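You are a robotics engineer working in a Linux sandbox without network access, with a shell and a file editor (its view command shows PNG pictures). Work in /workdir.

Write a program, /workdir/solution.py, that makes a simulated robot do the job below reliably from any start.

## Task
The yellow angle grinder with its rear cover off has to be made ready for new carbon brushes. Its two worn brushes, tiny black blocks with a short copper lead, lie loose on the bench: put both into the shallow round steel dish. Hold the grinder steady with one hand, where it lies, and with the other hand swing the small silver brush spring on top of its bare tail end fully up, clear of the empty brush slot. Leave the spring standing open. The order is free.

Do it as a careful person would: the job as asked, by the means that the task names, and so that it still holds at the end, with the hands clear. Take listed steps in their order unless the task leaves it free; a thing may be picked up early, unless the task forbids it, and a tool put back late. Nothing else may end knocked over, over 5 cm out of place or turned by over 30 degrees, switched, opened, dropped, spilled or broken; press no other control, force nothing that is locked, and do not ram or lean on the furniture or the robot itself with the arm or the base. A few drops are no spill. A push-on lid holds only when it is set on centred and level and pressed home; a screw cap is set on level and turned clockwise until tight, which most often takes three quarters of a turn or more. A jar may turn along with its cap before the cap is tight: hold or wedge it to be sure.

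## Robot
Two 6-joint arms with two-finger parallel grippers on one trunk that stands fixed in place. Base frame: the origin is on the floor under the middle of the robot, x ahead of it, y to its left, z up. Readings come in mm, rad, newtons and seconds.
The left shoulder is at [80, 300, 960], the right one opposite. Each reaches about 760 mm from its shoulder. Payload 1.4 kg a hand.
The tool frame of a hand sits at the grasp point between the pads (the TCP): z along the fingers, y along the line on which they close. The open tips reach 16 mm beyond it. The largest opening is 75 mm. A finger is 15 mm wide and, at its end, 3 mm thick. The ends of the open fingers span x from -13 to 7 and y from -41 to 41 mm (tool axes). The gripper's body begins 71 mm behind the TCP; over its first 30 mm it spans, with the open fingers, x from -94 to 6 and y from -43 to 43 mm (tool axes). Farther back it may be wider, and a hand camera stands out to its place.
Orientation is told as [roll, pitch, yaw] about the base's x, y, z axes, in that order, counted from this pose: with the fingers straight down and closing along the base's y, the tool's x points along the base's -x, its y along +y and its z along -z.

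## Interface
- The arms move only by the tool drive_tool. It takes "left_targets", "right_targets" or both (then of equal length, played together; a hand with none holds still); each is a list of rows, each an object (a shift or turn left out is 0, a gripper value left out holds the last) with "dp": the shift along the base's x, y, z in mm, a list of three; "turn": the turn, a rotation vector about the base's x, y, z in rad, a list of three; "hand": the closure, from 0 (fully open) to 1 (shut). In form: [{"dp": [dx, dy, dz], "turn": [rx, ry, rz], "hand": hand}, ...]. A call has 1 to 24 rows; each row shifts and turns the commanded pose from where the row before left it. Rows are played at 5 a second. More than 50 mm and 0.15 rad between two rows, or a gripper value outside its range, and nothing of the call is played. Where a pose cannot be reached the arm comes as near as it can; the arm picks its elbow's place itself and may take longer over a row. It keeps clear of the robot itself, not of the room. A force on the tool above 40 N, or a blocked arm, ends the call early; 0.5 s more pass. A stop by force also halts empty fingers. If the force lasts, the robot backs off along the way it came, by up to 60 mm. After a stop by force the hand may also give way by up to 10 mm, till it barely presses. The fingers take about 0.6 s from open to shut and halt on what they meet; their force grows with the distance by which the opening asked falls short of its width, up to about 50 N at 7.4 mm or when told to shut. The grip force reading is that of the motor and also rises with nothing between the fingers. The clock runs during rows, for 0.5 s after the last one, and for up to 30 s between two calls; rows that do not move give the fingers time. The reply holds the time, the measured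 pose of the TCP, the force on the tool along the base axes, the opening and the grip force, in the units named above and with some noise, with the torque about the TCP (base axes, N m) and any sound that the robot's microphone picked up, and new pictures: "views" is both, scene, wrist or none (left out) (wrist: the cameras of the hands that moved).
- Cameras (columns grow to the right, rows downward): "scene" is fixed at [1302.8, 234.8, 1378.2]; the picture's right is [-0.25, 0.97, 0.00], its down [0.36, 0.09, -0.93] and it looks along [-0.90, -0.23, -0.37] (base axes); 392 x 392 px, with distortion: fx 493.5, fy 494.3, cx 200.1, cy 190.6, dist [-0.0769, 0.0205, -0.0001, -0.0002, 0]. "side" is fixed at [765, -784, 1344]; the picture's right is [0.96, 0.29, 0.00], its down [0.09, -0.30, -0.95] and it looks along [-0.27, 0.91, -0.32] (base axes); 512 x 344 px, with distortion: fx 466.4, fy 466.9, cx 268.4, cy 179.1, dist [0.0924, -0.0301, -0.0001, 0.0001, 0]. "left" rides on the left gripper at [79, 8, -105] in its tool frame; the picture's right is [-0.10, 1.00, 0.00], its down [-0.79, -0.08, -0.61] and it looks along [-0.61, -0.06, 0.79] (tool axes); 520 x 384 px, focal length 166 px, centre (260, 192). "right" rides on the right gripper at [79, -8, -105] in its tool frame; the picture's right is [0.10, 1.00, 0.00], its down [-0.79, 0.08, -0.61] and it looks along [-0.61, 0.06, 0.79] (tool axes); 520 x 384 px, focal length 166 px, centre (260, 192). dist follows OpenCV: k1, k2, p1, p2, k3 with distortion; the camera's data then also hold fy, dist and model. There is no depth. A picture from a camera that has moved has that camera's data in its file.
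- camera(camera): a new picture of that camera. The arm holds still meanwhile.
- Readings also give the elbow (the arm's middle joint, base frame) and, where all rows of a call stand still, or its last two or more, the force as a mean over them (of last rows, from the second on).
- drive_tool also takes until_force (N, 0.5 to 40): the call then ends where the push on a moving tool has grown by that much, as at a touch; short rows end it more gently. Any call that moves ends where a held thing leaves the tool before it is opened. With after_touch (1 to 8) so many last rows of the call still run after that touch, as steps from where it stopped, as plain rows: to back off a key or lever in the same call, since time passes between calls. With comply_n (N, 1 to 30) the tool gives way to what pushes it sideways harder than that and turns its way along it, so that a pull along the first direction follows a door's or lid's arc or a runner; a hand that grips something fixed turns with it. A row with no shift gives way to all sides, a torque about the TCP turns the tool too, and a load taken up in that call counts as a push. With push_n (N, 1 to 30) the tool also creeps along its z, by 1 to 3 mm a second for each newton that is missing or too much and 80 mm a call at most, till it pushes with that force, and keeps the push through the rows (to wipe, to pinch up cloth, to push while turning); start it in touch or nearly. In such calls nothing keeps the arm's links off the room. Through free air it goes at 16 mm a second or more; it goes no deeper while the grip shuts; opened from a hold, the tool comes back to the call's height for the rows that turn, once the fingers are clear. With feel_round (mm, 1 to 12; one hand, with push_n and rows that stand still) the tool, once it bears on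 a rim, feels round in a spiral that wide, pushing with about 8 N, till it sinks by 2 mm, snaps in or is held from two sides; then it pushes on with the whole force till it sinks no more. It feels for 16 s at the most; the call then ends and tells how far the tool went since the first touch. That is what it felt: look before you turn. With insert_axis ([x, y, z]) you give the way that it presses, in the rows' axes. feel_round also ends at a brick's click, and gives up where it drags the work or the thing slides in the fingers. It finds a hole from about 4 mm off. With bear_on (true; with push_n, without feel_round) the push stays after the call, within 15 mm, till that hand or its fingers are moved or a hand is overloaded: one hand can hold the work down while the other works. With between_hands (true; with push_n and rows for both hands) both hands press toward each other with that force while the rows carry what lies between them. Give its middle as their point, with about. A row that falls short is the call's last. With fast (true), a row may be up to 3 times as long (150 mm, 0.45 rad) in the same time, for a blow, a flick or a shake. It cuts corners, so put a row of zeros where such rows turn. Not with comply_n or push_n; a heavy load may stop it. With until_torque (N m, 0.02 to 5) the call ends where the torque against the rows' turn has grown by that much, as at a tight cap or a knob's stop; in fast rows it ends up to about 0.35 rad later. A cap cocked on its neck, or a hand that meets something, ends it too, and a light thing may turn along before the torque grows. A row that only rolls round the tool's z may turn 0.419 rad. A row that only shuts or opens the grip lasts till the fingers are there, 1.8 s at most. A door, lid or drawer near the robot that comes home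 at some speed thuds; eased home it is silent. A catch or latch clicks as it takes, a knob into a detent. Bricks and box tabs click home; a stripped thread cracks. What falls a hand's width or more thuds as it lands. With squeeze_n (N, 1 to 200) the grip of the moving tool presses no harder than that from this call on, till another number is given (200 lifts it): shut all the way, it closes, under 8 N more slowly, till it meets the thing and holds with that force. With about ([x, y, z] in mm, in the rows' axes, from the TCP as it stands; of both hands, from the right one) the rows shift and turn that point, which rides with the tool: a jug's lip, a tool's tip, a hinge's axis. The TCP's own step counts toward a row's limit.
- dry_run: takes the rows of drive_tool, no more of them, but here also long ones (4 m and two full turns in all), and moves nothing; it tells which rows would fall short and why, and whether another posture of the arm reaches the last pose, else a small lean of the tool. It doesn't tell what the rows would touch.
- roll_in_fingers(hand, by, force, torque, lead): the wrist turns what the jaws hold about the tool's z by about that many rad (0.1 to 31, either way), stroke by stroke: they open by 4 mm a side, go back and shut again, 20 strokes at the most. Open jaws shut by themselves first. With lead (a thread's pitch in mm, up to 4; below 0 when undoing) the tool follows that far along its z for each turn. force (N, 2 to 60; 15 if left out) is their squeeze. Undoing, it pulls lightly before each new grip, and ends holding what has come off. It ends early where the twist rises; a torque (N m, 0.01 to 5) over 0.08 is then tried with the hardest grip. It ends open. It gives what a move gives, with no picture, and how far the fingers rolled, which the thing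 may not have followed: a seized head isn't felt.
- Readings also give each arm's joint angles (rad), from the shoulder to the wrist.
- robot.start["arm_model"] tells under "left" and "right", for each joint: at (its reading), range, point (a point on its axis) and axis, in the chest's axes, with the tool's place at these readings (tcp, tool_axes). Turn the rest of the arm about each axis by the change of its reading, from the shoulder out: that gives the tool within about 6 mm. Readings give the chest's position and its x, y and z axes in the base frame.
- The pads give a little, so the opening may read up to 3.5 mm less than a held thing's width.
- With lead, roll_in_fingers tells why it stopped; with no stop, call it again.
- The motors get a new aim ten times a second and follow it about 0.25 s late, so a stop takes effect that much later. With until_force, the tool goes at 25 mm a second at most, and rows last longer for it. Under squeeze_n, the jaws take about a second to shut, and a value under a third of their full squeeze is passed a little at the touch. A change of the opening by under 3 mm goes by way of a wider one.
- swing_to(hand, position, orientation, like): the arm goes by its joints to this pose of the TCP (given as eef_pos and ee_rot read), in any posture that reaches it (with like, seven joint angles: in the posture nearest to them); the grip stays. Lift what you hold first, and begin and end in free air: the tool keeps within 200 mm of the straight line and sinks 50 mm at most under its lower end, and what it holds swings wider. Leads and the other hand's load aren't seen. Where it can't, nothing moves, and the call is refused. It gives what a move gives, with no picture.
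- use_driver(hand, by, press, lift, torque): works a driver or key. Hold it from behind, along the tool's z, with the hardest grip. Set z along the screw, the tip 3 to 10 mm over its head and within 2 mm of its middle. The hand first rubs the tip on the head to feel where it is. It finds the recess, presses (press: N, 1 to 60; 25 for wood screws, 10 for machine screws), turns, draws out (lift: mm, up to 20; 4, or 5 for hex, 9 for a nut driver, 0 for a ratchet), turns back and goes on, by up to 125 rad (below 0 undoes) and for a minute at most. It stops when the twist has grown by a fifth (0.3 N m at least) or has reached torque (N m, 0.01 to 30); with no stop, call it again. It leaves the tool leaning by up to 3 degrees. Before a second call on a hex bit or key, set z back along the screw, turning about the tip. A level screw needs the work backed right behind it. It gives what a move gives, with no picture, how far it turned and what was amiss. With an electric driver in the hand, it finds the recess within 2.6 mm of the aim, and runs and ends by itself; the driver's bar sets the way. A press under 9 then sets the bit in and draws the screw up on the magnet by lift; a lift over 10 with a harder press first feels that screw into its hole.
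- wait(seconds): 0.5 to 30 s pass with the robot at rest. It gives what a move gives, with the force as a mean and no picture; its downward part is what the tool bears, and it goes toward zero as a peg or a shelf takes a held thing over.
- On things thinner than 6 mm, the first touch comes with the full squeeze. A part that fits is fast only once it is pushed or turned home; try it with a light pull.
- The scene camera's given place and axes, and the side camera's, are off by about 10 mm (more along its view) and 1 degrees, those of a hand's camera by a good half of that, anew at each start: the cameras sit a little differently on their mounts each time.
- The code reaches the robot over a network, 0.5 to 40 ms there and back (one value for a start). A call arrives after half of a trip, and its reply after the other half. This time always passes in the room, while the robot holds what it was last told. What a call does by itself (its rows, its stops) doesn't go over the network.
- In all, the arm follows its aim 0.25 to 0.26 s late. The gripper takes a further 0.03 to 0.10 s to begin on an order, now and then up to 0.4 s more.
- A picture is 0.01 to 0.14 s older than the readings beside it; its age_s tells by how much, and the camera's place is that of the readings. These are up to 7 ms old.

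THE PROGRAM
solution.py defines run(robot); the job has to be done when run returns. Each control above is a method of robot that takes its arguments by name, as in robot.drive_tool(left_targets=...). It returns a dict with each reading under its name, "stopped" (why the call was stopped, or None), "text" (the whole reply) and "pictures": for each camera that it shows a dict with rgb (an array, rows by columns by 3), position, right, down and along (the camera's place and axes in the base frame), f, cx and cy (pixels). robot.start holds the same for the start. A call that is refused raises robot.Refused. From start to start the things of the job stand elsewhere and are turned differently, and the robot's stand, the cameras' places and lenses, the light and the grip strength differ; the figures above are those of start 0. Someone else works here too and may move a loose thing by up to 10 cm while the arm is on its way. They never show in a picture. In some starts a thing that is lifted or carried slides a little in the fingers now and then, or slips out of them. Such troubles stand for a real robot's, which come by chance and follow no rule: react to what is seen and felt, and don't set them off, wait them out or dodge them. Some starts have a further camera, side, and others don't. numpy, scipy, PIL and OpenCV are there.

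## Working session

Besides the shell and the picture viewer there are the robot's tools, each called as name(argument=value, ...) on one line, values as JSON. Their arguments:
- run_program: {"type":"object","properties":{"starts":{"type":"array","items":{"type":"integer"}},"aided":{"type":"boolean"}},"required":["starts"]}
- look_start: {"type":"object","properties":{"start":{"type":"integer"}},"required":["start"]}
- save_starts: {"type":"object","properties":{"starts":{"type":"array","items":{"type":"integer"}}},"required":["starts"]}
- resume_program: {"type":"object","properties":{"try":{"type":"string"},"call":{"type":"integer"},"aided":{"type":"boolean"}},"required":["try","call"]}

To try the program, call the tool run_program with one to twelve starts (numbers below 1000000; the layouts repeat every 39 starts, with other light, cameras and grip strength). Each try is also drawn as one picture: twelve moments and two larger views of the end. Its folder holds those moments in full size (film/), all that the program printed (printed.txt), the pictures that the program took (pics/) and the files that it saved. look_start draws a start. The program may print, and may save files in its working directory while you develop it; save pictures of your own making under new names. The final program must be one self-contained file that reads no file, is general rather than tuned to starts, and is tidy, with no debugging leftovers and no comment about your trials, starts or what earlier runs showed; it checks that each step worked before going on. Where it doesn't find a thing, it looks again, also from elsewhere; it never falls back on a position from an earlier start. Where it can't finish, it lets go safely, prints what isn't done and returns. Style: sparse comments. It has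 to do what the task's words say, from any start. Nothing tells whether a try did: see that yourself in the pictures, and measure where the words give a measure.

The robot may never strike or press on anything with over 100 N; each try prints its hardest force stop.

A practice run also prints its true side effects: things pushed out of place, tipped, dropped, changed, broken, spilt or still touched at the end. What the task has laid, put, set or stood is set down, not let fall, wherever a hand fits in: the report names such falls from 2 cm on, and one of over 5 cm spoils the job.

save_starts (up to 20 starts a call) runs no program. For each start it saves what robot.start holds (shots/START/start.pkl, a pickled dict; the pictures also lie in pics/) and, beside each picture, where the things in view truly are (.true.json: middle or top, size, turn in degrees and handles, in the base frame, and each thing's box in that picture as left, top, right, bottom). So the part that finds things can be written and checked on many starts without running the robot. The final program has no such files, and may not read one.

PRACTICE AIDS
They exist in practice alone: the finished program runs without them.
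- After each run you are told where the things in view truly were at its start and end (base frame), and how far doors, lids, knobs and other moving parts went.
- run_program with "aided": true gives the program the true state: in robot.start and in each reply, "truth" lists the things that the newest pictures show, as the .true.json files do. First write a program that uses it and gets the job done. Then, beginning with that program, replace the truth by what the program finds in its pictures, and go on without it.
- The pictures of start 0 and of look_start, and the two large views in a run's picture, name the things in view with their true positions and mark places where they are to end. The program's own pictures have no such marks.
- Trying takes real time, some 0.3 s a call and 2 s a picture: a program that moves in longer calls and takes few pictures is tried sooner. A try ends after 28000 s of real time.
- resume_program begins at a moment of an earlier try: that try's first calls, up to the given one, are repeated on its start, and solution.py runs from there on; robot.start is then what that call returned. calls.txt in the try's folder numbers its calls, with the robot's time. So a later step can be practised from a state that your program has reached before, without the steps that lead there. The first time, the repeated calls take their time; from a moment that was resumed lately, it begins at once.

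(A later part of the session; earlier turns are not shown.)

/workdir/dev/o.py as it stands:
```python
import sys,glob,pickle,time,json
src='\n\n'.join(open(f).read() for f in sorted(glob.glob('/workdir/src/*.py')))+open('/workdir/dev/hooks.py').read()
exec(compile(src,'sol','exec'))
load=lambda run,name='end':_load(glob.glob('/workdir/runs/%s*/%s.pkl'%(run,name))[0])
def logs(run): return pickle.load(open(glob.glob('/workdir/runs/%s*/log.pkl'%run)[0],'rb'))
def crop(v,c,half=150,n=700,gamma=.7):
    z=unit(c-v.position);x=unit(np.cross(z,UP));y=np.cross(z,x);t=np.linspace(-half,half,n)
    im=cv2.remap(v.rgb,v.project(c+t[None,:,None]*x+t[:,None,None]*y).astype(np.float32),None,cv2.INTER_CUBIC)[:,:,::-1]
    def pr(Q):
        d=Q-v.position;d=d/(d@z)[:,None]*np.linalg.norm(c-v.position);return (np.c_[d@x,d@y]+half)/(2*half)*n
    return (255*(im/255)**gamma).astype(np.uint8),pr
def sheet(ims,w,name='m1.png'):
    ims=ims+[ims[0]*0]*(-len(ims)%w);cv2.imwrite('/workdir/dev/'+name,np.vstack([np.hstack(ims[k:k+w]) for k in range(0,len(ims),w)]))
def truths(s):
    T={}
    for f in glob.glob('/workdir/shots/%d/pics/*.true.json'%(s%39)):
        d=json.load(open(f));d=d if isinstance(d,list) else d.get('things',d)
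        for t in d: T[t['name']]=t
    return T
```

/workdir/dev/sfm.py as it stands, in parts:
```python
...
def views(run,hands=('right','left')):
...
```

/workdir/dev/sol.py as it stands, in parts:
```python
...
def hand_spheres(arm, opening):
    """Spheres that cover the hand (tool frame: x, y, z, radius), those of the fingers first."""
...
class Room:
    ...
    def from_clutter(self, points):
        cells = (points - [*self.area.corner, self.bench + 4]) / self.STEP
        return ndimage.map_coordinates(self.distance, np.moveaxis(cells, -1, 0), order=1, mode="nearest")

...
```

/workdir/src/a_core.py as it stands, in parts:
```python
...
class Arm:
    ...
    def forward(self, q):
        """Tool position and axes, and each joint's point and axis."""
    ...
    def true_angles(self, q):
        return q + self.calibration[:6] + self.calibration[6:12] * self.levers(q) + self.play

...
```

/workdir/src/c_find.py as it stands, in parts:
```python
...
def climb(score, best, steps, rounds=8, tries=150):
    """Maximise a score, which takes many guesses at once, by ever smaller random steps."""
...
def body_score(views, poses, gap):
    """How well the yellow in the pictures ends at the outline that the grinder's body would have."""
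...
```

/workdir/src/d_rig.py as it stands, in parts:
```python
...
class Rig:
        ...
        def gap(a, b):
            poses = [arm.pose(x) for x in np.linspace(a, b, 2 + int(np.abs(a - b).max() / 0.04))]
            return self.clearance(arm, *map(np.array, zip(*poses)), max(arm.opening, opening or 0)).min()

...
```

run_program(starts=[42,43,46,48,49,52])

```text
start 42: the program ran to its end; ended at 368 s after 215 calls; force stops 0; side effects: none; picture: runs/029_start42/film.png
truly, at the start (base frame, mm): worn carbon brush middle [578.0, -139.0, 927.0], turned 78.0 degrees; steel parts dish middle [573.0, 33.0, 941.0], turned -172.0 degrees; used carbon brush middle [550.0, -126.0, 927.0], turned -90.0 degrees; angle grinder middle [431.0, 132.0, 959.0], turned 0.0 degrees; guard clamp lever middle [409.0, 271.0, 955.0], turned to -0.0 degrees (shut 0.0, open 70.0); spindle lock button middle [420.0, 207.0, 1002.0], slid to -0.0 (shut 0.0, open 4.0); worn grinding disc middle [430.0, 248.0, 938.0], turned -90.0 degrees; solder spool middle [409.0, 392.0, 938.0], turned -90.0 degrees; disc guard middle [440.0, 219.0, 940.0], turned to -0.0 degrees (shut -40.0, open 40.0); grinder switch middle [465.0, 121.0, 963.0], slid to -0.0 (shut 0.0, open 12.0); tape measure middle [535.0, 381.0, 937.0], turned -87.0 degrees; rear cover middle [430.0, -291.0, 950.0], turned 1.0 degrees; soldering gun middle [487.0, 607.0, 936.0], turned -103.0 degrees; blue lead middle [590.0, 266.0, 921.0], turned -76.0 degrees; spare switch middle [595.0, 340.0, 927.0], turned -80.0 degrees; side handle middle [364.0, 610.0, 941.0], turned 172.0 degrees
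truly, at the end (base frame, mm): worn carbon brush middle [606.0, 42.0, 939.0], turned 70.0 degrees; steel parts dish middle [573.0, 33.0, 941.0], turned -172.0 degrees; used carbon brush middle [577.0, 29.0, 940.0], turned -87.0 degrees; angle grinder middle [431.0, 132.0, 959.0], turned 0.0 degrees; spindle lock button middle [420.0, 207.0, 1002.0], slid to -0.0 (shut 0.0, open 4.0); guard clamp lever middle [409.0, 271.0, 955.0], turned to -0.0 degrees (shut 0.0, open 70.0); rear cover middle [430.0, -291.0, 950.0], turned 1.0 degrees; worn grinding disc middle [430.0, 248.0, 938.0], turned -90.0 degrees; disc guard middle [440.0, 218.0, 940.0], turned to -0.0 degrees (shut -40.0, open 40.0); solder spool middle [409.0, 392.0, 938.0], turned -90.0 degrees; tape lock slider middle [499.0, 384.0, 937.0], slid to 0.0 (shut 0.0, open 6.0); tape hook middle [503.0, 398.0, 937.0], slid to -0.0 (shut 0.0, open 48.0); tape measure middle [535.0, 381.0, 937.0], turned -87.0 degrees; grinder cord middle [529.0, -381.0, 929.0]; cross-head screwdriver middle [419.0, -113.0, 928.0], turned -66.0 degrees; grinder switch middle [465.0, 121.0, 963.0], slid to -0.0 (shut 0.0, open 12.0)
truly, parts that move: guard clamp lever turns from 0 (shut) to 70 (open) degrees: -0 at the start, -0 to -0 on the way, -0 at the end; spindle lock button slides from 0 (shut) to 4 (open) mm: -0 at the start, -0 to -0 on the way, -0 at the end; disc guard turns from -40 (shut) to 40 (open) degrees: -0 at the start, -0 to -0 on the way, -0 at the end; grinder switch slides from 0 (shut) to 12 (open) mm: -0 at the start, -0 to -0 on the way, -0 at the end; brush box flap turns from 0 (shut) to 130 (open) degrees: -0 at the start, -0 to -0 on the way, -0 at the end; spare switch rocker turns from -10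 (shut) to 10 (open) degrees: -10 at the start, -10 to -10 on the way, -10 at the end; tape lock slider slides from 0 (shut) to 6 (open) mm: 0 at the start, 0 to 0 on the way, 0 at the end; tape hook slides from 0 (shut) to 48 (open) mm: -0 at the start, -0 to -0 on the way, -0 at the end
map 912.2212542468737 [582.   40.  955.2] 0.7582677710039677 [447.9  72.2 966.7   0. ] 0.550625278134556
<map_room call 38>

lead 0.54 [ 564. -125.  926.] False right 3 dish [-2. -4.  0.] 0.29 [0.72 thick 4.0 copper 0.20] close 0.72 [ 0.3 -0.5 -0.3]
pinch cost 0.15 lean 0.32 tilt -0.32 enter 0.0 close 1.2 bend 1.05 gap 56.5 [ 0.4  0.  -0.8]
sight [ 0.  -0.4  0. ] 0.80 [-0.4 -1.  -1.1] shut 4.2 lifted 4.2
release cost 0.01 lean 0.66 tilt -0.61 bend 1.01 gap 10.2 [-2.7 -2.3 30. ]
dish [ 2. -2.  0.] 0.66 down [ 0.5  0.3 -0.4] 4.2
dish [2. 0. 0.] 0.75 0.39 [  7. -11. -26.] 0.04 [  0.   3. -22.] 
lead 0.43 [ 594. -128.  926.] False right 3 dish [-2. -8.  0.] 0.39 [0.49 thick 2.8 copper 0.21] close 0.49 [-0.3  0.  -0.3]
pinch cost 0.01 lean 0.80 tilt -0.11 enter 0.0 close 0.1 bend 1.03 gap 25.9 [-0.2  0.  -1.6]
sight [0. 0. 0.] 0.38 [-1.  -0.9 -1.4] shut 4.2 lifted 4.2
release cost 0.15 lean 1.00 tilt -0.42 bend 1.13 gap 22.8 [28.2  9.4 30. ]
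dish [ 2. -2.  0.] 0.63 down [ 0.4  0.3 -1.6] 4.2
dish [ 4. -2.  0.] 0.74 0.50 [  7. -11. -28.] 0.42 [ 38.  16. -26.] <stow_brushes call 127>
watch [-0.1 -2.1 -1.5  0. ] 0.91 5 0.56
body [-0.6  5.3  2.2  0. ] 0.60
above 0.28 hold [-2.8  0.5 -3. ] [-2.6  0.7 -0.1] 55.1 17.2
<held call 156>
push 0.25 0.20 1.0 56.0 sight [-0.5 -0.6  0.   0. ] 0.90 level 1.5 end 7.7,-8.1,2.7 after 20
watch [-0.4  0.8  0.9  0. ] 0.87 78 0.35
watch [ 0.6  0.6 -1.1  0. ] 0.92 82 0.77
<open_spring call 213>
<withdraw call 215>

start 43: the program ran to its end; ended at 411 s after 239 calls; force stops 0; side effects: none; picture: runs/029_start43/film.png
truly, at the start (base frame, mm): worn carbon brush middle [611.0, -174.0, 927.0], turned 20.0 degrees; steel parts dish middle [665.0, 30.0, 941.0], turned -90.0 degrees; used carbon brush middle [650.0, -126.0, 927.0], turned -90.0 degrees; angle grinder middle [531.0, 132.0, 959.0], turned 0.0 degrees; solder spool middle [509.0, 392.0, 938.0], turned -90.0 degrees; rear cover middle [530.0, -291.0, 950.0], turned 1.0 degrees; worn grinding disc middle [530.0, 248.0, 938.0], turned -90.0 degrees; disc guard middle [540.0, 219.0, 940.0], turned to -0.0 degrees (shut -40.0, open 40.0); spindle lock button middle [520.0, 207.0, 1002.0], slid to -0.0 (shut 0.0, open 4.0); cross-head screwdriver middle [519.0, -113.0, 928.0], turned -66.0 degrees; grinder switch middle [565.0, 121.0, 963.0], slid to -0.0 (shut 0.0, open 12.0); grinder cord middle [629.0, -381.0, 929.0]; tape measure middle [635.0, 381.0, 937.0], turned -87.0 degrees; side handle middle [464.0, 610.0, 941.0], turned 172.0 degrees; soldering gun middle [587.0, 607.0, 936.0], turned -103.0 degrees; spare switch middle [695.0, 340.0, 927.0], turned -80.0 degrees
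truly, at the end (base frame, mm): worn carbon brush middle [673.0, 83.0, 937.0], turned -42.0 degrees; steel parts dish middle [665.0, 30.0, 941.0], turned -90.0 degrees; used carbon brush middle [658.0, 37.0, 941.0], turned -87.0 degrees; angle grinder middle [531.0, 132.0, 959.0], turned 1.0 degrees; spindle lock button middle [520.0, 207.0, 1002.0], slid to -0.0 (shut 0.0, open 4.0); guard clamp lever middle [509.0, 271.0, 955.0], turned to -0.0 degrees (shut 0.0, open 70.0); rear cover middle [530.0, -291.0, 950.0], turned 1.0 degrees; worn grinding disc middle [529.0, 247.0, 938.0], turned -89.0 degrees; solder spool middle [509.0, 392.0, 938.0], turned -90.0 degrees; disc guard middle [540.0, 219.0, 940.0], turned to -0.0 degrees (shut -40.0, open 40.0); cross-head screwdriver middle [519.0, -113.0, 928.0], turned -66.0 degrees; tape lock slider middle [599.0, 384.0, 937.0], slid to 0.0 (shut 0.0, open 6.0); tape hook middle [603.0, 398.0, 937.0], slid to -0.0 (shut 0.0, open 48.0); grinder switch middle [566.0, 121.0, 963.0], slid to -0.0 (shut 0.0, open 12.0); grinder cord middle [629.0, -381.0, 929.0]; tape measure middle [635.0, 381.0, 937.0], turned -87.0 degrees
truly, parts that move: disc guard turns from -40 (shut) to 40 (open) degrees: -0 at the start, -0 to -0 on the way, -0 at the end; spindle lock button slides from 0 (shut) to 4 (open) mm: -0 at the start, -0 to -0 on the way, -0 at the end; grinder switch slides from 0 (shut) to 12 (open) mm: -0 at the start, -0 to -0 on the way, -0 at the end; brush box flap turns from 0 (shut) to 130 (open) degrees: -0 at the start, -0 to -0 on the way, -0 at the end; guard clamp lever turns from 0 (shut) to 70 (open) degrees: -0 at the start, -0 to -0 on the way, -0 at the end; tape lock slider slides from 0 (shut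) to 6 (open) mm: 0 at the start, 0 to 0 on the way, 0 at the end; tape hook slides from 0 (shut) to 48 (open) mm: -0 at the start, -0 to -0 on the way, -0 at the end; spare switch rocker turns from -10 (shut) to 10 (open) degrees: -10 at the start, -10 to -10 on the way, -10 at the end
map 916.4569414121906 [668.   28.  957.5] 0.7023545701916052 [543.1  66.1 970.7   0. ] 0.5341415554102007
<map_room call 42>

lead 0.51 [ 655. -132.  929.] False right 3 dish [ 0. -2.  0.] 0.29 [0.62 thick 4.0 copper 0.22] close 0.62 [-0.7 -0.4 -0.1]
pinch cost 0.37 lean 0.69 tilt 0.44 enter 0.2 close 4.4 bend 0.80 gap 23.6 [ 0.7  0.  -1.2]
sight [0. 0. 0.] 0.43 [ 0.7 -3.2  0.4] shut 6.2 lifted 6.2
release cost 0.07 lean 0.86 tilt 0.74 bend 0.71 gap 9.9 [-6.2 -3.1 30. ]
dish [0. 0. 2.] 0.75 down [ 0.2  0.7 -1.1] 6.1
dish [0. 0. 2.] 0.85 0.45 [ -5.   2. -17.] 0.06 [-64.  -8. -26.] 
lead 0.37 [ 620. -174.  930.] False right 3 dish [  4. -96.  -2.] 0.16 [0.40 thick 3.1 copper 0.31] close 0.40 [-0.3  1.1 -1.5]
pinch cost 0.00 lean 0.69 tilt 0.00 enter 0.0 close 0.0 bend 1.10 gap 20.7 [ 0.1 -0.  -1.4]
sight [2.  0.4 0. ] 0.53 [1.8 0.4 0.9] shut 4.3 lifted 4.3
release cost 0.32 lean 1.09 tilt -0.56 bend 0.66 gap 9.7 [13.3 18.1 30. ]
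dish [10.  6. -2.] 0.39 dish [-10.  -4.   4.] 0.73 release cost 0.29 lean 0.90 tilt 0.78 bend 0.65 gap 9.8 [ 0.7 26.2 30. ]
dish [ 0.  0. -2.] 0.51 down [0.1 1.2 1.5] 4.3
dish [ 0. -2.  0.] 0.78 0.41 [ -4.   0. -19.] 0.36 [ 15.  53. -28.] <stow_brushes call 153>
watch [-2.5 -1.2 -1.   0. ] 0.91 2 0.48
body [ 3.6  4.7 -0.4  0. ] 0.62
above 0.22 hold [ 0.1 -1.  -2.4] [-5.1  0.4  1.1] 55.5 15.6
<held call 186>
push 0.20 0.50 1.0 57.0 sight [ 0.6 -1.2  0.   0. ] 0.93 level 2.2 end 7.5,-8.3,2.6 after 22
watch [-0.5  1.2  0.2  0. ] 0.97 79 0.42
watch [ 0.2 -0.1 -0.1  0. ] 0.93 80 0.56
<open_spring call 238>
<withdraw call 239>

start 46: the program ran to its end; ended at 663 s after 371 calls; force stops 0; side effects: none; picture: runs/029_start46/film.png
truly, at the start (base frame, mm): worn carbon brush middle [597.0, -132.0, 927.0], turned -174.0 degrees; steel parts dish middle [676.0, -21.0, 941.0], turned 89.0 degrees; used carbon brush middle [650.0, -176.0, 927.0], turned -90.0 degrees; angle grinder middle [531.0, 82.0, 959.0], turned 0.0 degrees; solder spool middle [509.0, 342.0, 938.0], turned -90.0 degrees; guard clamp lever middle [509.0, 221.0, 955.0], turned to -0.0 degrees (shut 0.0, open 70.0); rear cover middle [530.0, -341.0, 950.0], turned 1.0 degrees; worn grinding disc middle [530.0, 198.0, 938.0], turned -90.0 degrees; cross-head screwdriver middle [519.0, -163.0, 928.0], turned -66.0 degrees; disc guard middle [540.0, 169.0, 940.0], turned to -0.0 degrees (shut -40.0, open 40.0); spindle lock button middle [520.0, 157.0, 1002.0], slid to -0.0 (shut 0.0, open 4.0); cover screw middle [519.0, -508.0, 923.0], turned -140.0 degrees; side handle middle [464.0, 560.0, 941.0], turned 172.0 degrees; soldering gun middle [587.0, 557.0, 936.0], turned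 -103.0 degrees; tape measure middle [635.0, 331.0, 937.0], turned -87.0 degrees; grinder cord middle [629.0, -431.0, 929.0]
truly, at the end (base frame, mm): worn carbon brush middle [637.0, -7.0, 939.0], turned -149.0 degrees; steel parts dish middle [676.0, -21.0, 941.0], turned 89.0 degrees; used carbon brush middle [673.0, -18.0, 937.0], turned -176.0 degrees; angle grinder middle [531.0, 82.0, 959.0], turned 0.0 degrees; rear cover middle [530.0, -341.0, 950.0], turned 1.0 degrees; guard clamp lever middle [509.0, 221.0, 955.0], turned to -0.0 degrees (shut 0.0, open 70.0); solder spool middle [509.0, 342.0, 938.0], turned -90.0 degrees; spindle lock button middle [520.0, 157.0, 1002.0], slid to -0.0 (shut 0.0, open 4.0); worn grinding disc middle [530.0, 197.0, 938.0], turned -90.0 degrees; cross-head screwdriver middle [519.0, -163.0, 928.0], turned -66.0 degrees; disc guard middle [540.0, 168.0, 940.0], turned to -0.0 degrees (shut -40.0, open 40.0); tape lock slider middle [599.0, 334.0, 937.0], slid to 0.0 (shut 0.0, open 6.0); tape hook middle [603.0, 348.0, 937.0], slid to -0.0 (shut 0.0, open 48.0); tape measure middle [635.0, 331.0, 937.0], turned -87.0 degrees; soldering gun middle [587.0, 557.0, 936.0], turned -103.0 degrees; grinder cord middle [629.0, -431.0, 929.0]
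truly, parts that move: guard clamp lever turns from 0 (shut) to 70 (open) degrees: -0 at the start, -0 to -0 on the way, -0 at the end; disc guard turns from -40 (shut) to 40 (open) degrees: -0 at the start, -0 to -0 on the way, -0 at the end; spindle lock button slides from 0 (shut) to 4 (open) mm: -0 at the start, -0 to -0 on the way, -0 at the end; grinder switch slides from 0 (shut) to 12 (open) mm: -0 at the start, -0 to -0 on the way, -0 at the end; tape lock slider slides from 0 (shut) to 6 (open) mm: 0 at the start, 0 to 0 on the way, 0 at the end; tape hook slides from 0 (shut) to 48 (open) mm: -0 at the start, -0 to -0 on the way, -0 at the end; spare switch rocker turns from -10 (shut) to 10 (open) degrees: -10 at the start, -10 to -10 on the way, -10 at the end; brush box flap turns from 0 (shut) to 130 (open) degrees: -0 at the start, -0 to -0 on the way, -0 at the end
per 0.20] close 0.43 [-1.2 -0.5 -1.4]
pinch cost 0.37 lean 0.81 tilt -0.44 enter 0.1 close 6.0 bend 0.95 gap 21.9 [-0.1 -0.  -0.5]
sight [0.8 5.6 0. ] 0.41 [ 3.1  3.8 -4. ] shut 5.3 lifted 5.3
release cost 0.00 lean 1.01 tilt -0.51 bend 0.87 gap 10.0 [ 0.2 -0.5 30. ]
dish [ 0. -4.  2.] 0.60 down [-0.5  0.9 -0.6] 5.3
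dish [0. 0. 2.] 0.77 0.43 [ -6.  -4. -24.] 0.03 [-56.  -4. -22.] 
lead 0.29 [699. 262. 927.] False left 3 dish [-2. 18.  4.] 0.19 [0.45 thick 5.2 copper 0.05] close 0.07 [-0.   0.1 -1.7]

lead 0.26 [699. 262. 927.] True left 4 dish [ 4.  0. -4.] 0.30 
lead 0.29 [606. 360. 932.] False left 3 dish [ 54. 102.   4.] 0.01 [0.25 thick 7.1 copper 0.09] close 0.05 [ -4.  -16.5  -7.6]

lead 0.28 [685. 282. 924.] False left 3 dish [ 2.  2. -2.] 0.12 [0.51 thick 7.5 copper 0.05] close 0.02 [ 13.  -18.2   0.9]

lead 0.26 [685. 282. 924.] True left 4 dish [2. 2. 0.] 0.29 
lead 0.27 [684. 284. 926.] False left 3 dish [-32.  96.  -4.] 0.10 [0.57 thick 7.5 copper 0.06] close 0.04 [ 13.5 -19.3  -0.4]

lead 0.26 [684. 284. 926.] True left 4 dish [16. 72.  2.] 0.06 
lead 0.28 [674. 244. 918.] False left 3 dish [ 0. 10.  0.] 0.33 [0.26 thick 1.2 copper 0.17] [0.38 thick 7.3 copper 0.04] close 0.01 [23.5 21.5  6.9]

lead 0.27 [684. 284. 926.] False left 3 dish [ 0.  8. -2.] 0.14 [0.53 thick 7.4 copper 0.03] close 0.01 [ 14.  -19.5  -1.7]

lead 0.26 [674. 244. 918.] True left 4 dish [-2. 10.  4.] 0.52 
lead 0.26 [684. 284. 924.] False left 3 dish [-2. 20.  0.] 0.14 [0.43 thick 7.4 copper 0.04] close 0.01 [ 14.  -20.4  -0.1]

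lead 0.26 [606. 360. 932.] True left 4 dish [-2.  4.  0.] 0.32 
lead 0.25 [ 589. -138.  930.] False right 3 dish [ 4. -6. -8.] 0.37 [0.28 thick 3.1 copper 0.23] [0.33 thick 2.8 copper 0.30] close 0.33 [-0.7  1.1 -2.1]
pinch cost 0.12 lean 0.61 tilt -0.04 enter 0.0 close 2.6 bend 1.04 gap 43.4 [-0.1 -0.  -0.6]
sight [ 1.6 -0.4  0. ] 0.48 [-2.   0.4  0.8] shut 4.0 lifted 4.0
release cost 0.24 lean 0.91 tilt 0.19 bend 0.88 gap 8.8 [-35.4   3.3  30. ]
dish [ 0. -8. -6.] 0.40 down [ 0.7 -0.4  1.3] 4.0
dish [  2. -10.  -4.] 0.84 0.50 [-44.  11. -26.] 0.42 [ -7.  -2. -26.] <stow_brushes call 274>
watch [-1.6 -1.  -4.2  0. ] 0.91 3 0.68
body [1.1 4.4 0.4 0. ] 0.60
above 0.23 hold [-1.4  0.5 -1.1] [-2.8  0.8 -0.2] 55.2 18.6
<held call 311>
push 0.20 0.40 1.0 57.0 sight [-0.5 -1.5  0.   0. ] 0.91 level 2.0 end 7.7,-8.9,3.3 after 18
watch [ 0.2  1.2 -0.2  0. ] 0.83 80 0.63
watch [-0.1 -0.1 -0.   0. ] 0.94 79 0.48
<open_spring call 369>
<withdraw call 371>

start 48: the program ran to its end; ended at 439 s after 271 calls; force stops 0; side effects: none; picture: runs/029_start48/film.png
truly, at the start (base frame, mm): worn carbon brush middle [651.0, -185.0, 927.0], turned 40.0 degrees; steel parts dish middle [665.0, -70.0, 941.0], turned -90.0 degrees; used carbon brush middle [650.0, -226.0, 927.0], turned -90.0 degrees; angle grinder middle [531.0, 32.0, 959.0], turned 0.0 degrees; solder spool middle [509.0, 292.0, 938.0], turned -90.0 degrees; cross-head screwdriver middle [519.0, -213.0, 928.0], turned -66.0 degrees; rear cover middle [530.0, -391.0, 950.0], turned 1.0 degrees; guard clamp lever middle [509.0, 171.0, 955.0], turned to -0.0 degrees (shut 0.0, open 70.0); side handle middle [464.0, 510.0, 941.0], turned 172.0 degrees; flange nut middle [530.0, 148.0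, 933.0], turned -90.0 degrees; worn grinding disc middle [530.0, 148.0, 938.0], turned -90.0 degrees; grinder spindle middle [530.0, 147.0, 940.0], turned to 0.0 degrees (shut 0.0, open 360.0); soldering gun middle [587.0, 507.0, 936.0], turned -103.0 degrees; disc guard middle [540.0, 119.0, 940.0], turned to -0.0 degrees (shut -40.0, open 40.0); spindle lock button middle [520.0, 107.0, 1002.0], slid to -0.0 (shut 0.0, open 4.0); soldering gun trigger middle [568.0, 459.0, 938.0], slid to -0.0 (shut 0.0, open 6.0)
truly, at the end (base frame, mm): worn carbon brush middle [673.0, -101.0, 939.0], turned 45.0 degrees; steel parts dish middle [665.0, -70.0, 941.0], turned -90.0 degrees; used carbon brush middle [664.0, -60.0, 941.0], turned -79.0 degrees; angle grinder middle [531.0, 32.0, 959.0], turned 1.0 degrees; upper brush spring middle [543.0, -39.0, 973.0], turned to 80.0 degrees (shut 0.0, open 80.0); solder spool middle [509.0, 292.0, 938.0], turned -90.0 degrees; rear cover middle [530.0, -391.0, 950.0], turned 1.0 degrees; guard clamp lever middle [509.0, 171.0, 955.0], turned to -0.0 degrees (shut 0.0, open 70.0); cross-head screwdriver middle [519.0, -213.0, 928.0], turned -66.0 degrees; spindle lock button middle [520.0, 107.0, 1002.0], slid to -0.0 (shut 0.0, open 4.0); tape lock slider middle [599.0, 284.0, 937.0], slid to 0.0 (shut 0.0, open 6.0); tape hook middle [603.0, 298.0, 937.0], slid to -0.0 (shut 0.0, open 48.0); worn grinding disc middle [530.0, 148.0, 938.0], turned -89.0 degrees; soldering gun middle [587.0, 507.0, 936.0], turned -103.0 degrees; tape measure middle [635.0, 281.0, 937.0], turned -87.0 degrees; disc guard middle [540.0, 119.0, 940.0], turned to -0.0 degrees (shut -40.0, open 40.0)
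truly, parts that move: guard clamp lever turns from 0 (shut) to 70 (open) degrees: -0 at the start, -0 to -0 on the way, -0 at the end; grinder spindle turns from 0 (shut) to 360 (open) degrees: 0 at the start, 0 to 0 on the way, 0 at the end; disc guard turns from -40 (shut) to 40 (open) degrees: -0 at the start, -0 to -0 on the way, -0 at the end; spindle lock button slides from 0 (shut) to 4 (open) mm: -0 at the start, -0 to -0 on the way, -0 at the end; soldering gun trigger slides from 0 (shut) to 6 (open) mm: -0 at the start, -0 to -0 on the way, -0 at the end; grinder switch slides from 0 (shut) to 12 (open) mm: -0 at the start, -0 to -0 on the way, -0 at the end; tape lock slider slides from 0 (shut) to 6 (open) mm: 0 at the start, 0 to 0 on the way, 0 at the end; tape hook slides from 0 (shut) to 48 (open) mm: -0 at the start, -0 to -0 on the way, -0 at the end
map 918.0976521662999 [662.  -62.  959.1] 0.6946587657855794 [535.4 -24.2 972.5   0. ] 0.5347068834946622
<map_room call 42>

lead 0.48 [ 651. -222.  931.] False right 3 dish [0. 0. 0.] 0.42 [0.58 thick 3.8 copper 0.23] close 0.58 [-1.3  0.2  0. ]
pinch cost 0.46 lean 0.50 tilt -0.47 enter 0.0 close 14.7 bend 0.95 gap 35.7 [-0.3 -0.  -0.5]
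sight [ 0.4 -0.8  0. ] 0.69 [-1.6  2.5 -0.7] shut 6.6 lifted 6.6
release cost 0.01 lean 0.80 tilt -0.68 bend 0.96 gap 17.3 [-0.   1.2 30. ]
dish [ 0.  2. -4.] 0.72 down [-2.1 -0.7  0.6] 5.7
dish [0. 0. 0.] 0.72 0.47 [  1.   5. -17.] 0.02 [-47. -20. -26.] 
lead 0.44 [ 655. -172.  931.] False right 3 dish [-2.  4. -2.] 0.36 [0.56 thick 3.1 copper 0.32] close 0.56 [-0.6 -0.8 -0.1]
pinch cost 0.11 lean 0.72 tilt -0.24 enter 0.0 close 0.3 bend 0.89 gap 19.9 [ 0.9  0.  -0.6]
sight [-0.8 -0.4  0. ] 0.51 [ 0.9 -0.6 -1.5] shut 4.2 lifted 4.2
release cost 0.19 lean 0.86 tilt -0.34 bend 0.89 gap 16.3 [  2.5 -29.5  30. ]
dish [ 2.  2. -2.] 0.55 down [ 0.7 -0.3 -0.3] 4.2
dish [-2. -2. -4.] 0.65 0.50 [  1.   4. -16.] 0.46 [ 14. -26. -26.] <stow_brushes call 133>
watch [-2.  -3.4 -0.9  0. ] 0.89 5 0.46
body [ 0.4  2.2 -0.3 -0. ] 0.55
above 0.22 hold [-1.4 -0.2 -0.1] [4.7 0.1 2. ] 55.5 18.8
<held call 164>
push 0.20 0.35 1.0 62.0 sight [-0.3 -0.6  0.   0. ] 0.91 level 1.8 end 5.2,-8.3,2.4 after 36
watch [-0.   0.5  0.1  0. ] 0.84 4 0.57
push 0.20 0.35 1.0 62.0 sight [-0.3  0.3  0.   0. ] 0.90 level 0.6 end 8.3,-9.8,1.6 after 16
watch [ 0.5 -0.1 -0.4  0. ] 0.84 81 0.45
watch [0.3 0.4 0.3 0. ] 0.92 80 0.45
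<open_spring call 269>
<withdraw call 271>

start 49: the program ran to its end; ended at 396 s after 234 calls; force stops 0; side effects: none; picture: runs/029_start49/film.png
truly, at the start (base frame, mm): worn carbon brush middle [546.0, -50.0, 927.0], turned -85.0 degrees; steel parts dish middle [534.0, 73.0, 941.0], turned 91.0 degrees; used carbon brush middle [500.0, -76.0, 927.0], turned -90.0 degrees; angle grinder middle [381.0, 182.0, 959.0], turned 0.0 degrees; spindle lock button middle [370.0, 257.0, 1002.0], slid to -0.0 (shut 0.0, open 4.0); guard clamp lever middle [359.0, 321.0, 955.0], turned to -0.0 degrees (shut 0.0, open 70.0); worn grinding disc middle [380.0, 298.0, 938.0], turned -90.0 degrees; disc guard middle [390.0, 269.0, 940.0], turned to -0.0 degrees (shut -40.0, open 40.0); solder spool middle [359.0, 442.0, 938.0], turned -90.0 degrees; grinder switch middle [415.0, 171.0, 963.0], slid to -0.0 (shut 0.0, open 12.0); tape measure middle [485.0, 431.0, 937.0], turned -87.0 degrees; blue lead middle [540.0, 316.0, 921.0], turned -76.0 degrees; spare switch middle [545.0, 390.0, 927.0], turned -80.0 degrees; rear cover middle [380.0, -241.0, 950.0], turned 1.0 degrees; steel rod middle [503.0, -457.0, 923.0], turned -96.0 degrees; grinder cord middle [479.0, -331.0, 929.0]
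truly, at the end (base frame, mm): worn carbon brush middle [525.0, 46.0, 941.0], turned -108.0 degrees; steel parts dish middle [534.0, 73.0, 941.0], turned 91.0 degrees; used carbon brush middle [527.0, 81.0, 937.0], turned -156.0 degrees; angle grinder middle [381.0, 182.0, 959.0], turned 1.0 degrees; spindle lock button middle [370.0, 257.0, 1002.0], slid to -0.0 (shut 0.0, open 4.0); guard clamp lever middle [359.0, 321.0, 955.0], turned to -0.0 degrees (shut 0.0, open 70.0); disc guard middle [390.0, 269.0, 940.0], turned to -0.0 degrees (shut -40.0, open 40.0); worn grinding disc middle [379.0, 297.0, 938.0], turned -89.0 degrees; rear cover middle [380.0, -240.0, 950.0], turned 2.0 degrees; grinder cord middle [479.0, -330.0, 928.0]; grinder switch middle [416.0, 171.0, 963.0], slid to -0.0 (shut 0.0, open 12.0); blue lead middle [540.0, 316.0, 921.0], turned -76.0 degrees; tape lock slider middle [449.0, 434.0, 937.0], slid to 0.0 (shut 0.0, open 6.0); tape measure middle [485.0, 431.0, 937.0], turned -87.0 degrees; spare switch rocker middle [534.0, 388.0, 927.0], turned to -10.0 degrees (shut -10.0, open 10.0); cover screw middle [369.0, -408.0, 923.0], turned -140.0 degrees
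truly, parts that move: spindle lock button slides from 0 (shut) to 4 (open) mm: -0 at the start, -0 to -0 on the way, -0 at the end; guard clamp lever turns from 0 (shut) to 70 (open) degrees: -0 at the start, -0 to -0 on the way, -0 at the end; disc guard turns from -40 (shut) to 40 (open) degrees: -0 at the start, -0 to -0 on the way, -0 at the end; grinder switch slides from 0 (shut) to 12 (open) mm: -0 at the start, -0 to -0 on the way, -0 at the end; brush box flap turns from 0 (shut) to 130 (open) degrees: -0 at the start, -0 to -0 on the way, -0 at the end; upper brush spring turns from 0 (shut) to 80 (open) degrees: 0 at the start, 0 to 80 on the way, 80 at the end; spare switch rocker turns from -10 (shut) to 10 (open) degrees: -10 at the start, -10 to -10 on the way, -10 at the end; combination pliers handle turns from 0 (shut) to 32 (open) degrees: 0 at the start, 0 to 0 on the way, 0 at the end
map 918.5966561367188 [522.   84.  961.6] 0.7573074834721986 [375.1 125.5 973.9   0. ] 0.46732363968055335
<map_room call 38>

lead 0.46 [494. -71. 933.] False right 3 dish [0. 0. 0.] 0.25 [0.54 thick 4.0 copper 0.22] close 0.54 [-0.5  0.4 -1.4]
pinch cost 0.13 lean 0.15 tilt 0.15 enter 0.0 close 2.3 bend 0.98 gap 58.3 [ 0.4  0.  -0.9]
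sight [-0.4  0.8  0. ] 0.65 [-0.4  0.2  0.7] shut 4.4 lifted 4.2
release cost 0.01 lean 0.52 tilt 0.48 bend 0.88 gap 13.8 [ 3.   3.1 30. ]
dish [-2.  2.  2.] 0.74 down [ 0.1 -0.1 -0.9] 4.2
dish [0. 2. 2.] 0.73 0.35 [ -8.   2. -25.] 0.09 [ -2.   7. -25.] 
lead 0.39 [531. 381. 927.] False left 3 dish [-44.  82.  -6.] 0.13 [0.53 thick 7.7 copper 0.04] close 0.02 [-1.5  0.  -0.2]

lead 0.38 [539. -42. 933.] False right 3 dish [ 6.  4. -4.] 0.36 [0.58 thick 2.8 copper 0.20] close 0.58 [ 0.4  0.4 -1.5]
pinch cost 0.02 lean 0.67 tilt -0.12 enter 0.0 close 0.0 bend 0.97 gap 25.7 [-0.4 -0.  -1.5]
sight [0.4 2.  0. ] 0.50 [-1.  -1.8 -2.5] shut 4.0 lifted 4.0
release cost 0.14 lean 0.73 tilt -0.08 bend 0.93 gap 15.6 [ -8.8 -27.5  30. ]
dish [0. 0. 0.] 0.54 down [0.4 0.4 1. ] 4.0
dish [0. 2. 0.] 0.64 0.50 [ -9. -30. -16.] 0.48 [ -9.   4. -28.] <stow_brushes call 136>
watch [-1.7 -0.7  0.3  0. ] 0.83 11 0.39
body [ 3.5  4.9 -1.1  0. ] 0.55
above 0.22 hold [2.2 0.2 0.3] [-0.4  0.7 -1. ] 54.0 16.7
<held call 171>
push 0.40 0.15 1.0 36.0 sight [ 0.4 -0.5  0.   0. ] 0.88 level 1.4 end 8.2,-8.9,1.2 after 17
watch [-0.7  1.  -1.5  0. ] 0.86 80 0.46
watch [ 0.1 -0.2  0.1  0. ] 0.97 81 0.59
<open_spring call 232>
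<withdraw call 234>

start 52: the program ran to its end; ended at 409 s after 240 calls; force stops 0; side effects: none; picture: runs/029_start52/film.png
truly, at the start (base frame, mm): worn carbon brush middle [709.0, -41.0, 927.0], turned 149.0 degrees; steel parts dish middle [715.0, 80.0, 941.0], turned -90.0 degrees; used carbon brush middle [700.0, -76.0, 927.0], turned -90.0 degrees; angle grinder middle [581.0, 182.0, 959.0], turned 0.0 degrees; guard clamp lever middle [559.0, 321.0, 955.0], turned to -0.0 degrees (shut 0.0, open 70.0); worn grinding disc middle [580.0, 298.0, 938.0], turned -90.0 degrees; disc guard middle [590.0, 269.0, 940.0], turned to -0.0 degrees (shut -40.0, open 40.0); rear cover middle [580.0, -241.0, 950.0], turned 1.0 degrees; spindle lock button middle [570.0, 257.0, 1002.0], slid to -0.0 (shut 0.0, open 4.0); solder spool middle [559.0, 442.0, 938.0], turned -90.0 degrees; grinder switch middle [615.0, 171.0, 963.0], slid to -0.0 (shut 0.0, open 12.0); cross-head screwdriver middle [569.0, -63.0, 928.0], turned -66.0 degrees; grinder cord middle [679.0, -331.0, 929.0]; tape lock slider middle [649.0, 434.0, 937.0], slid to 0.0 (shut 0.0, open 6.0); tape hook middle [653.0, 448.0, 937.0], slid to -0.0 (shut 0.0, open 48.0); tape measure middle [685.0, 431.0, 937.0], turned -87.0 degrees
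truly, at the end (base frame, mm): worn carbon brush middle [693.0, 76.0, 937.0], turned -68.0 degrees; steel parts dish middle [715.0, 80.0, 941.0], turned -91.0 degrees; used carbon brush middle [722.0, 45.0, 940.0], turned -33.0 degrees; angle grinder middle [581.0, 182.0, 959.0], turned 0.0 degrees; spindle lock button middle [570.0, 257.0, 1002.0], slid to -0.0 (shut 0.0, open 4.0); guard clamp lever middle [560.0, 321.0, 955.0], turned to -0.0 degrees (shut 0.0, open 70.0); worn grinding disc middle [580.0, 297.0, 938.0], turned -90.0 degrees; rear cover middle [584.0, -245.0, 950.0], turned 5.0 degrees; disc guard middle [590.0, 268.0, 940.0], turned to -0.0 degrees (shut -40.0, open 40.0); solder spool middle [559.0, 442.0, 938.0], turned -90.0 degrees; grinder switch middle [615.0, 170.0, 963.0], slid to -0.0 (shut 0.0, open 12.0); grinder cord middle [680.0, -330.0, 928.0]; tape lock slider middle [649.0, 434.0, 937.0], slid to 0.0 (shut 0.0, open 6.0); cross-head screwdriver middle [569.0, -62.0, 928.0], turned -67.0 degrees; tape hook middle [653.0, 448.0, 937.0], slid to -0.0 (shut 0.0, open 48.0); tape measure middle [685.0, 431.0, 937.0], turned -87.0 degrees
truly, parts that move: guard clamp lever turns from 0 (shut) to 70 (open) degrees: -0 at the start, -0 to -0 on the way, -0 at the end; disc guard turns from -40 (shut) to 40 (open) degrees: -0 at the start, -0 to -0 on the way, -0 at the end; spindle lock button slides from 0 (shut) to 4 (open) mm: -0 at the start, -0 to -0 on the way, -0 at the end; grinder switch slides from 0 (shut) to 12 (open) mm: -0 at the start, -0 to -0 on the way, -0 at the end; tape lock slider slides from 0 (shut) to 6 (open) mm: 0 at the start, 0 to 0 on the way, 0 at the end; tape hook slides from 0 (shut) to 48 (open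) mm: -0 at the start, -0 to -0 on the way, -0 at the end; brush box flap turns from 0 (shut) to 130 (open) degrees: -0 at the start, -0 to -0 on the way, -0 at the end; upper brush spring turns from 0 (shut) to 80 (open) degrees: 0 at the start, 0 to 80 on the way, 80 at the end
map 921.0512930606486 [716.   82.  962.1] 0.610778234686429 [586.2 117.8 977.5  -0. ] 0.4532607434545326
<map_room call 42>

lead 0.46 [704. -80. 934.] False right 3 dish [ 2.  2. -2.] 0.36 [0.53 thick 3.8 copper 0.25] close 0.53 [-1.1  1.6 -1.5]
pinch cost 0.82 lean 0.89 tilt 0.66 enter 0.6 close 14.9 bend 0.66 gap 17.7 [ 0.4 -0.1 -0.7]
sight [ 3.6 -0.4  0. ] 0.43 [-0.7 -1.3 -0.1] shut 6.6 lifted 6.5
release cost 2.61 lean 1.26 tilt -0.57 bend 0.56 gap 4.9 [ -7.1 -19.3  44.9]
dish [-2.  0.  2.] 0.43 down [ 0.1  1.6 -0.1] 6.0
dish [2. 0. 0.] 0.75 0.28 [ 14. -38. -24.] 0.07 [-62.   8. -23.] 
lead 0.41 [706. -36. 935.] False right 3 dish [ 0. -2.  0.] 0.51 [0.60 thick 3.1 copper 0.24] close 0.60 [ 1.4  1.3 -1.7]
pinch cost 0.75 lean 0.97 tilt -0.66 enter 0.1 close 4.2 bend 0.68 gap 15.7 [ 1.4 -0.  -1.9]
sight [1.2 1.2 0. ] 0.52 [ 2.   0.4 -0.4] shut 3.5 lifted 3.5
release cost 2.88 lean 1.21 tilt -0.64 bend 0.50 gap 4.2 [-26.6   8.3  45. ]
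dish [ 4.  0. -4.] 0.42 down [ 0.1  0.1 -1.1] 3.5
dish [0. 2. 2.] 0.84 0.43 [ 14. -35. -24.] 0.37 [-15.  -4. -26.] <stow_brushes call 129>
watch [ 2.8  3.3 -3.3  0. ] 0.88 3 0.43
body [ 4.6  3.5 -1.   0.1] 0.55
above 0.20 hold [ 0.5 -6.  -1. ] [-2.   1.6  0.9] 60.4 17.6
<held call 162>
push 0.20 0.80 1.0 49.0 sight [-0.6 -2.5  0.   0. ] 0.88 level 2.8 end 8.3,-8.8,2.7 after 33
watch [-0.8  3.3 -0.9  0. ] 0.93 78 0.43
watch [ 0.3 -0.6 -0.   0. ] 0.91 82 0.34
<open_spring call 239>
<withdraw call 240>
```

```bash
cd /workdir/dev; cat > t61.py <<'E'
from o import *
import re
def scan(run,top=3):
    g,K,_=load(run);L,C=logs(run);s=int(re.search(r'start(\d+)',run).group(1));T=truths(s);room=g.room
    G=np.array(T['angle grinder']['centre']);off=room.grinder[:3]-(G+[6,-66,14]);off[2]=room.bench-920
    cov=G+[-1,-423,-9]+off;out=[]
    for i in range(1,len(L)):
        n,kw=C[i]
        if n!='drive_tool':continue
        a=g.right if 'right_targets' in kw else g.left
        k=max(j for j in range(i) if a.name+'_eef_pos' in L[j])
        q0,q1=(np.array(L[j][a.name+'_joint angles'])[a.joints] for j in(k,i));best=(1e9,);b2=(1e9,)
        op=max(L[j][a.name+'_gripper_width'] for j in(k,i))
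        for u in np.linspace(0,1,15):
            q=q0+u*(q1-q0);p,R,pts,ax=a.forward(a.true_angles(q));H=hand_spheres(a,op);c=p+H[:,:3]@R.T;r=H[:,3]
            w=p+R@a.wrist_in_tool;c=np.vstack([c,np.linspace(pts[3],w,3),np.linspace(pts[2],pts[3],8)]);r=np.r_[r,[36]*3,[30]*8]
            d=c-cov;d[:,1]=(np.abs(d[:,1])-35).clip(0);gap=np.linalg.norm(d,axis=1)-32-r
            best=min(best,(round(gap.min()),i,gap.argmin()-len(H),round(u,1),round((room.from_clutter(c)-r)[gap.argmin()])))
        out.append(tuple(int(x) if k!=3 else float(x) for k,x in enumerate(best)))
    print(run,sorted(out)[:top])
if __name__=='__main__':
  for r in sorted(glob.glob('/workdir/runs/'+sys.argv[1]+'*')): scan(r.split('/')[-1])
E
python t61.py 029; python t61.py 028; python - <<'E'
from o import *
print(truths(13)['rear cover'])
g,K,_=load('029_start46');K=[k for k in K if len(k)==4];k=K[-1]
ims=[crop(v,k[3],30,260)[0] for v in k[0]]+[crop(v,K[0][3],30,260)[0] for v in K[0][0]];sheet(ims,5)
for run in('029_start42','029_start52','029_start48'):
    g=load(run,'held');v=g.survey.views[-1];G=climb(lambda p:body_score(g.survey.views[-4:-1],p,2.5),g.room.grinder,[4,4,1,.04])[0]
    print([['%.2f'%body_score([v],(G+d)[None],gap)[0] for d in([0,0,0,0],[8,0,0,0],[15,0,0,0],[30,0,0,0],[0,15,0,0],[0,-15,0,0],[0,40,0,0],[0,-40,0,0])] for gap in(3,6)])
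E
```

```text
029_start42 [(62, 90, -3, 0.4, 38), (64, 96, -3, 0.8, 36), (64, 97, -3, 0.0, 36)]
029_start43 [(23, 121, -3, 0.8, 20), (23, 122, -3, 0.0, 20), (24, 118, -3, 1.0, 21)]
029_start46 [(42, 62, -3, 0.9, 20), (42, 63, -3, 0.0, 19), (44, 61, -3, 0.7, 27)]
029_start48 [(53, 109, -3, 1.0, 21), (53, 110, -3, 0.0, 21), (53, 111, -3, 0.0, 20)]
029_start49 [(69, 47, -3, 0.3, 51), (75, 39, -3, 0.7, 53), (87, 21, -58, 0.7, 76)]
029_start52 [(26, 105, -3, 0.9, 16), (26, 107, -3, 0.0, 16), (26, 108, -3, 0.0, 17)]
028_start40 [(41, 98, -3, 1.0, 24), (41, 99, -3, 0.0, 24), (41, 101, -3, 0.0, 25)]
028_start41 [(41, 158, -3, 0.5, 34), (44, 104, -3, 0.4, 34), (47, 44, -57, 0.4, 38)]
{'name': 'rear cover', 'centre': [580.0, -241.0, 950.0], 'size': [72.0, 65.0, 117.0], 'yaw': 1.0, 'tilt': 95, 'foot_top_z': [913.0, 987.0]}
[['0.27', '0.12', '0.07', '0.05', '0.14', '0.12', '0.11', '0.03'], ['0.28', '0.20', '0.09', '0.07', '0.16', '0.15', '0.13', '0.08']]
[['0.20', '0.06', '0.08', '0.05', '0.10', '0.09', '0.07', '0.03'], ['0.20', '0.13', '0.10', '0.09', '0.12', '0.09', '0.10', '0.05']]
[['0.21', '0.12', '0.09', '0.06', '0.10', '0.11', '0.11', '0.00'], ['0.22', '0.14', '0.10', '0.07', '0.14', '0.11', '0.11', '0.05']]
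```

View /workdir/dev/m1.png

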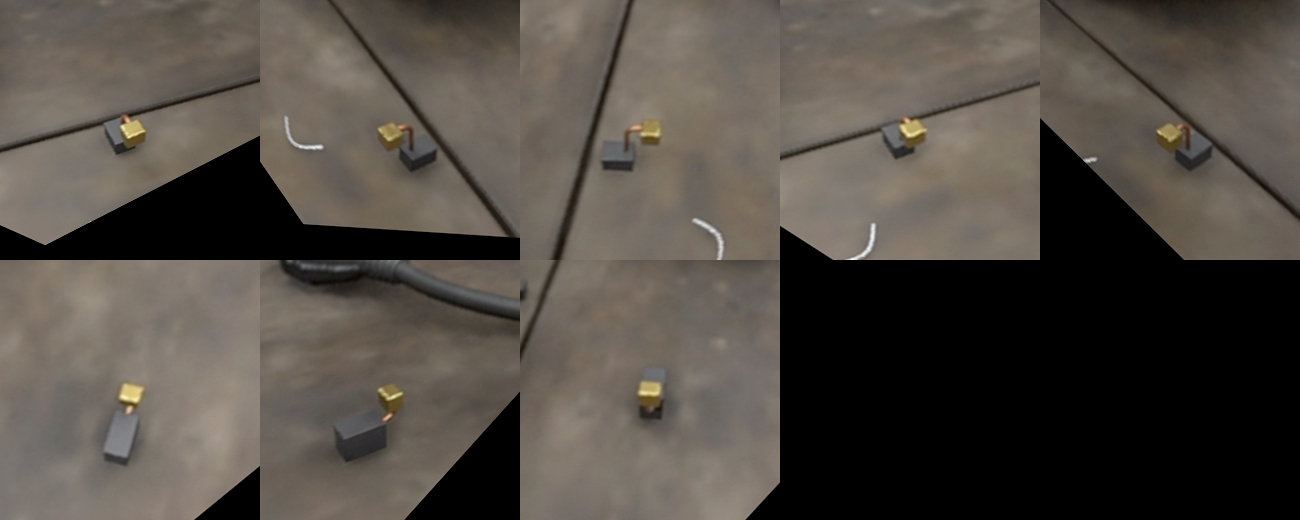

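resume_program(try="029_start52", call=0, aided=true)

```text
refused: call: 1 to 240 in that try
```

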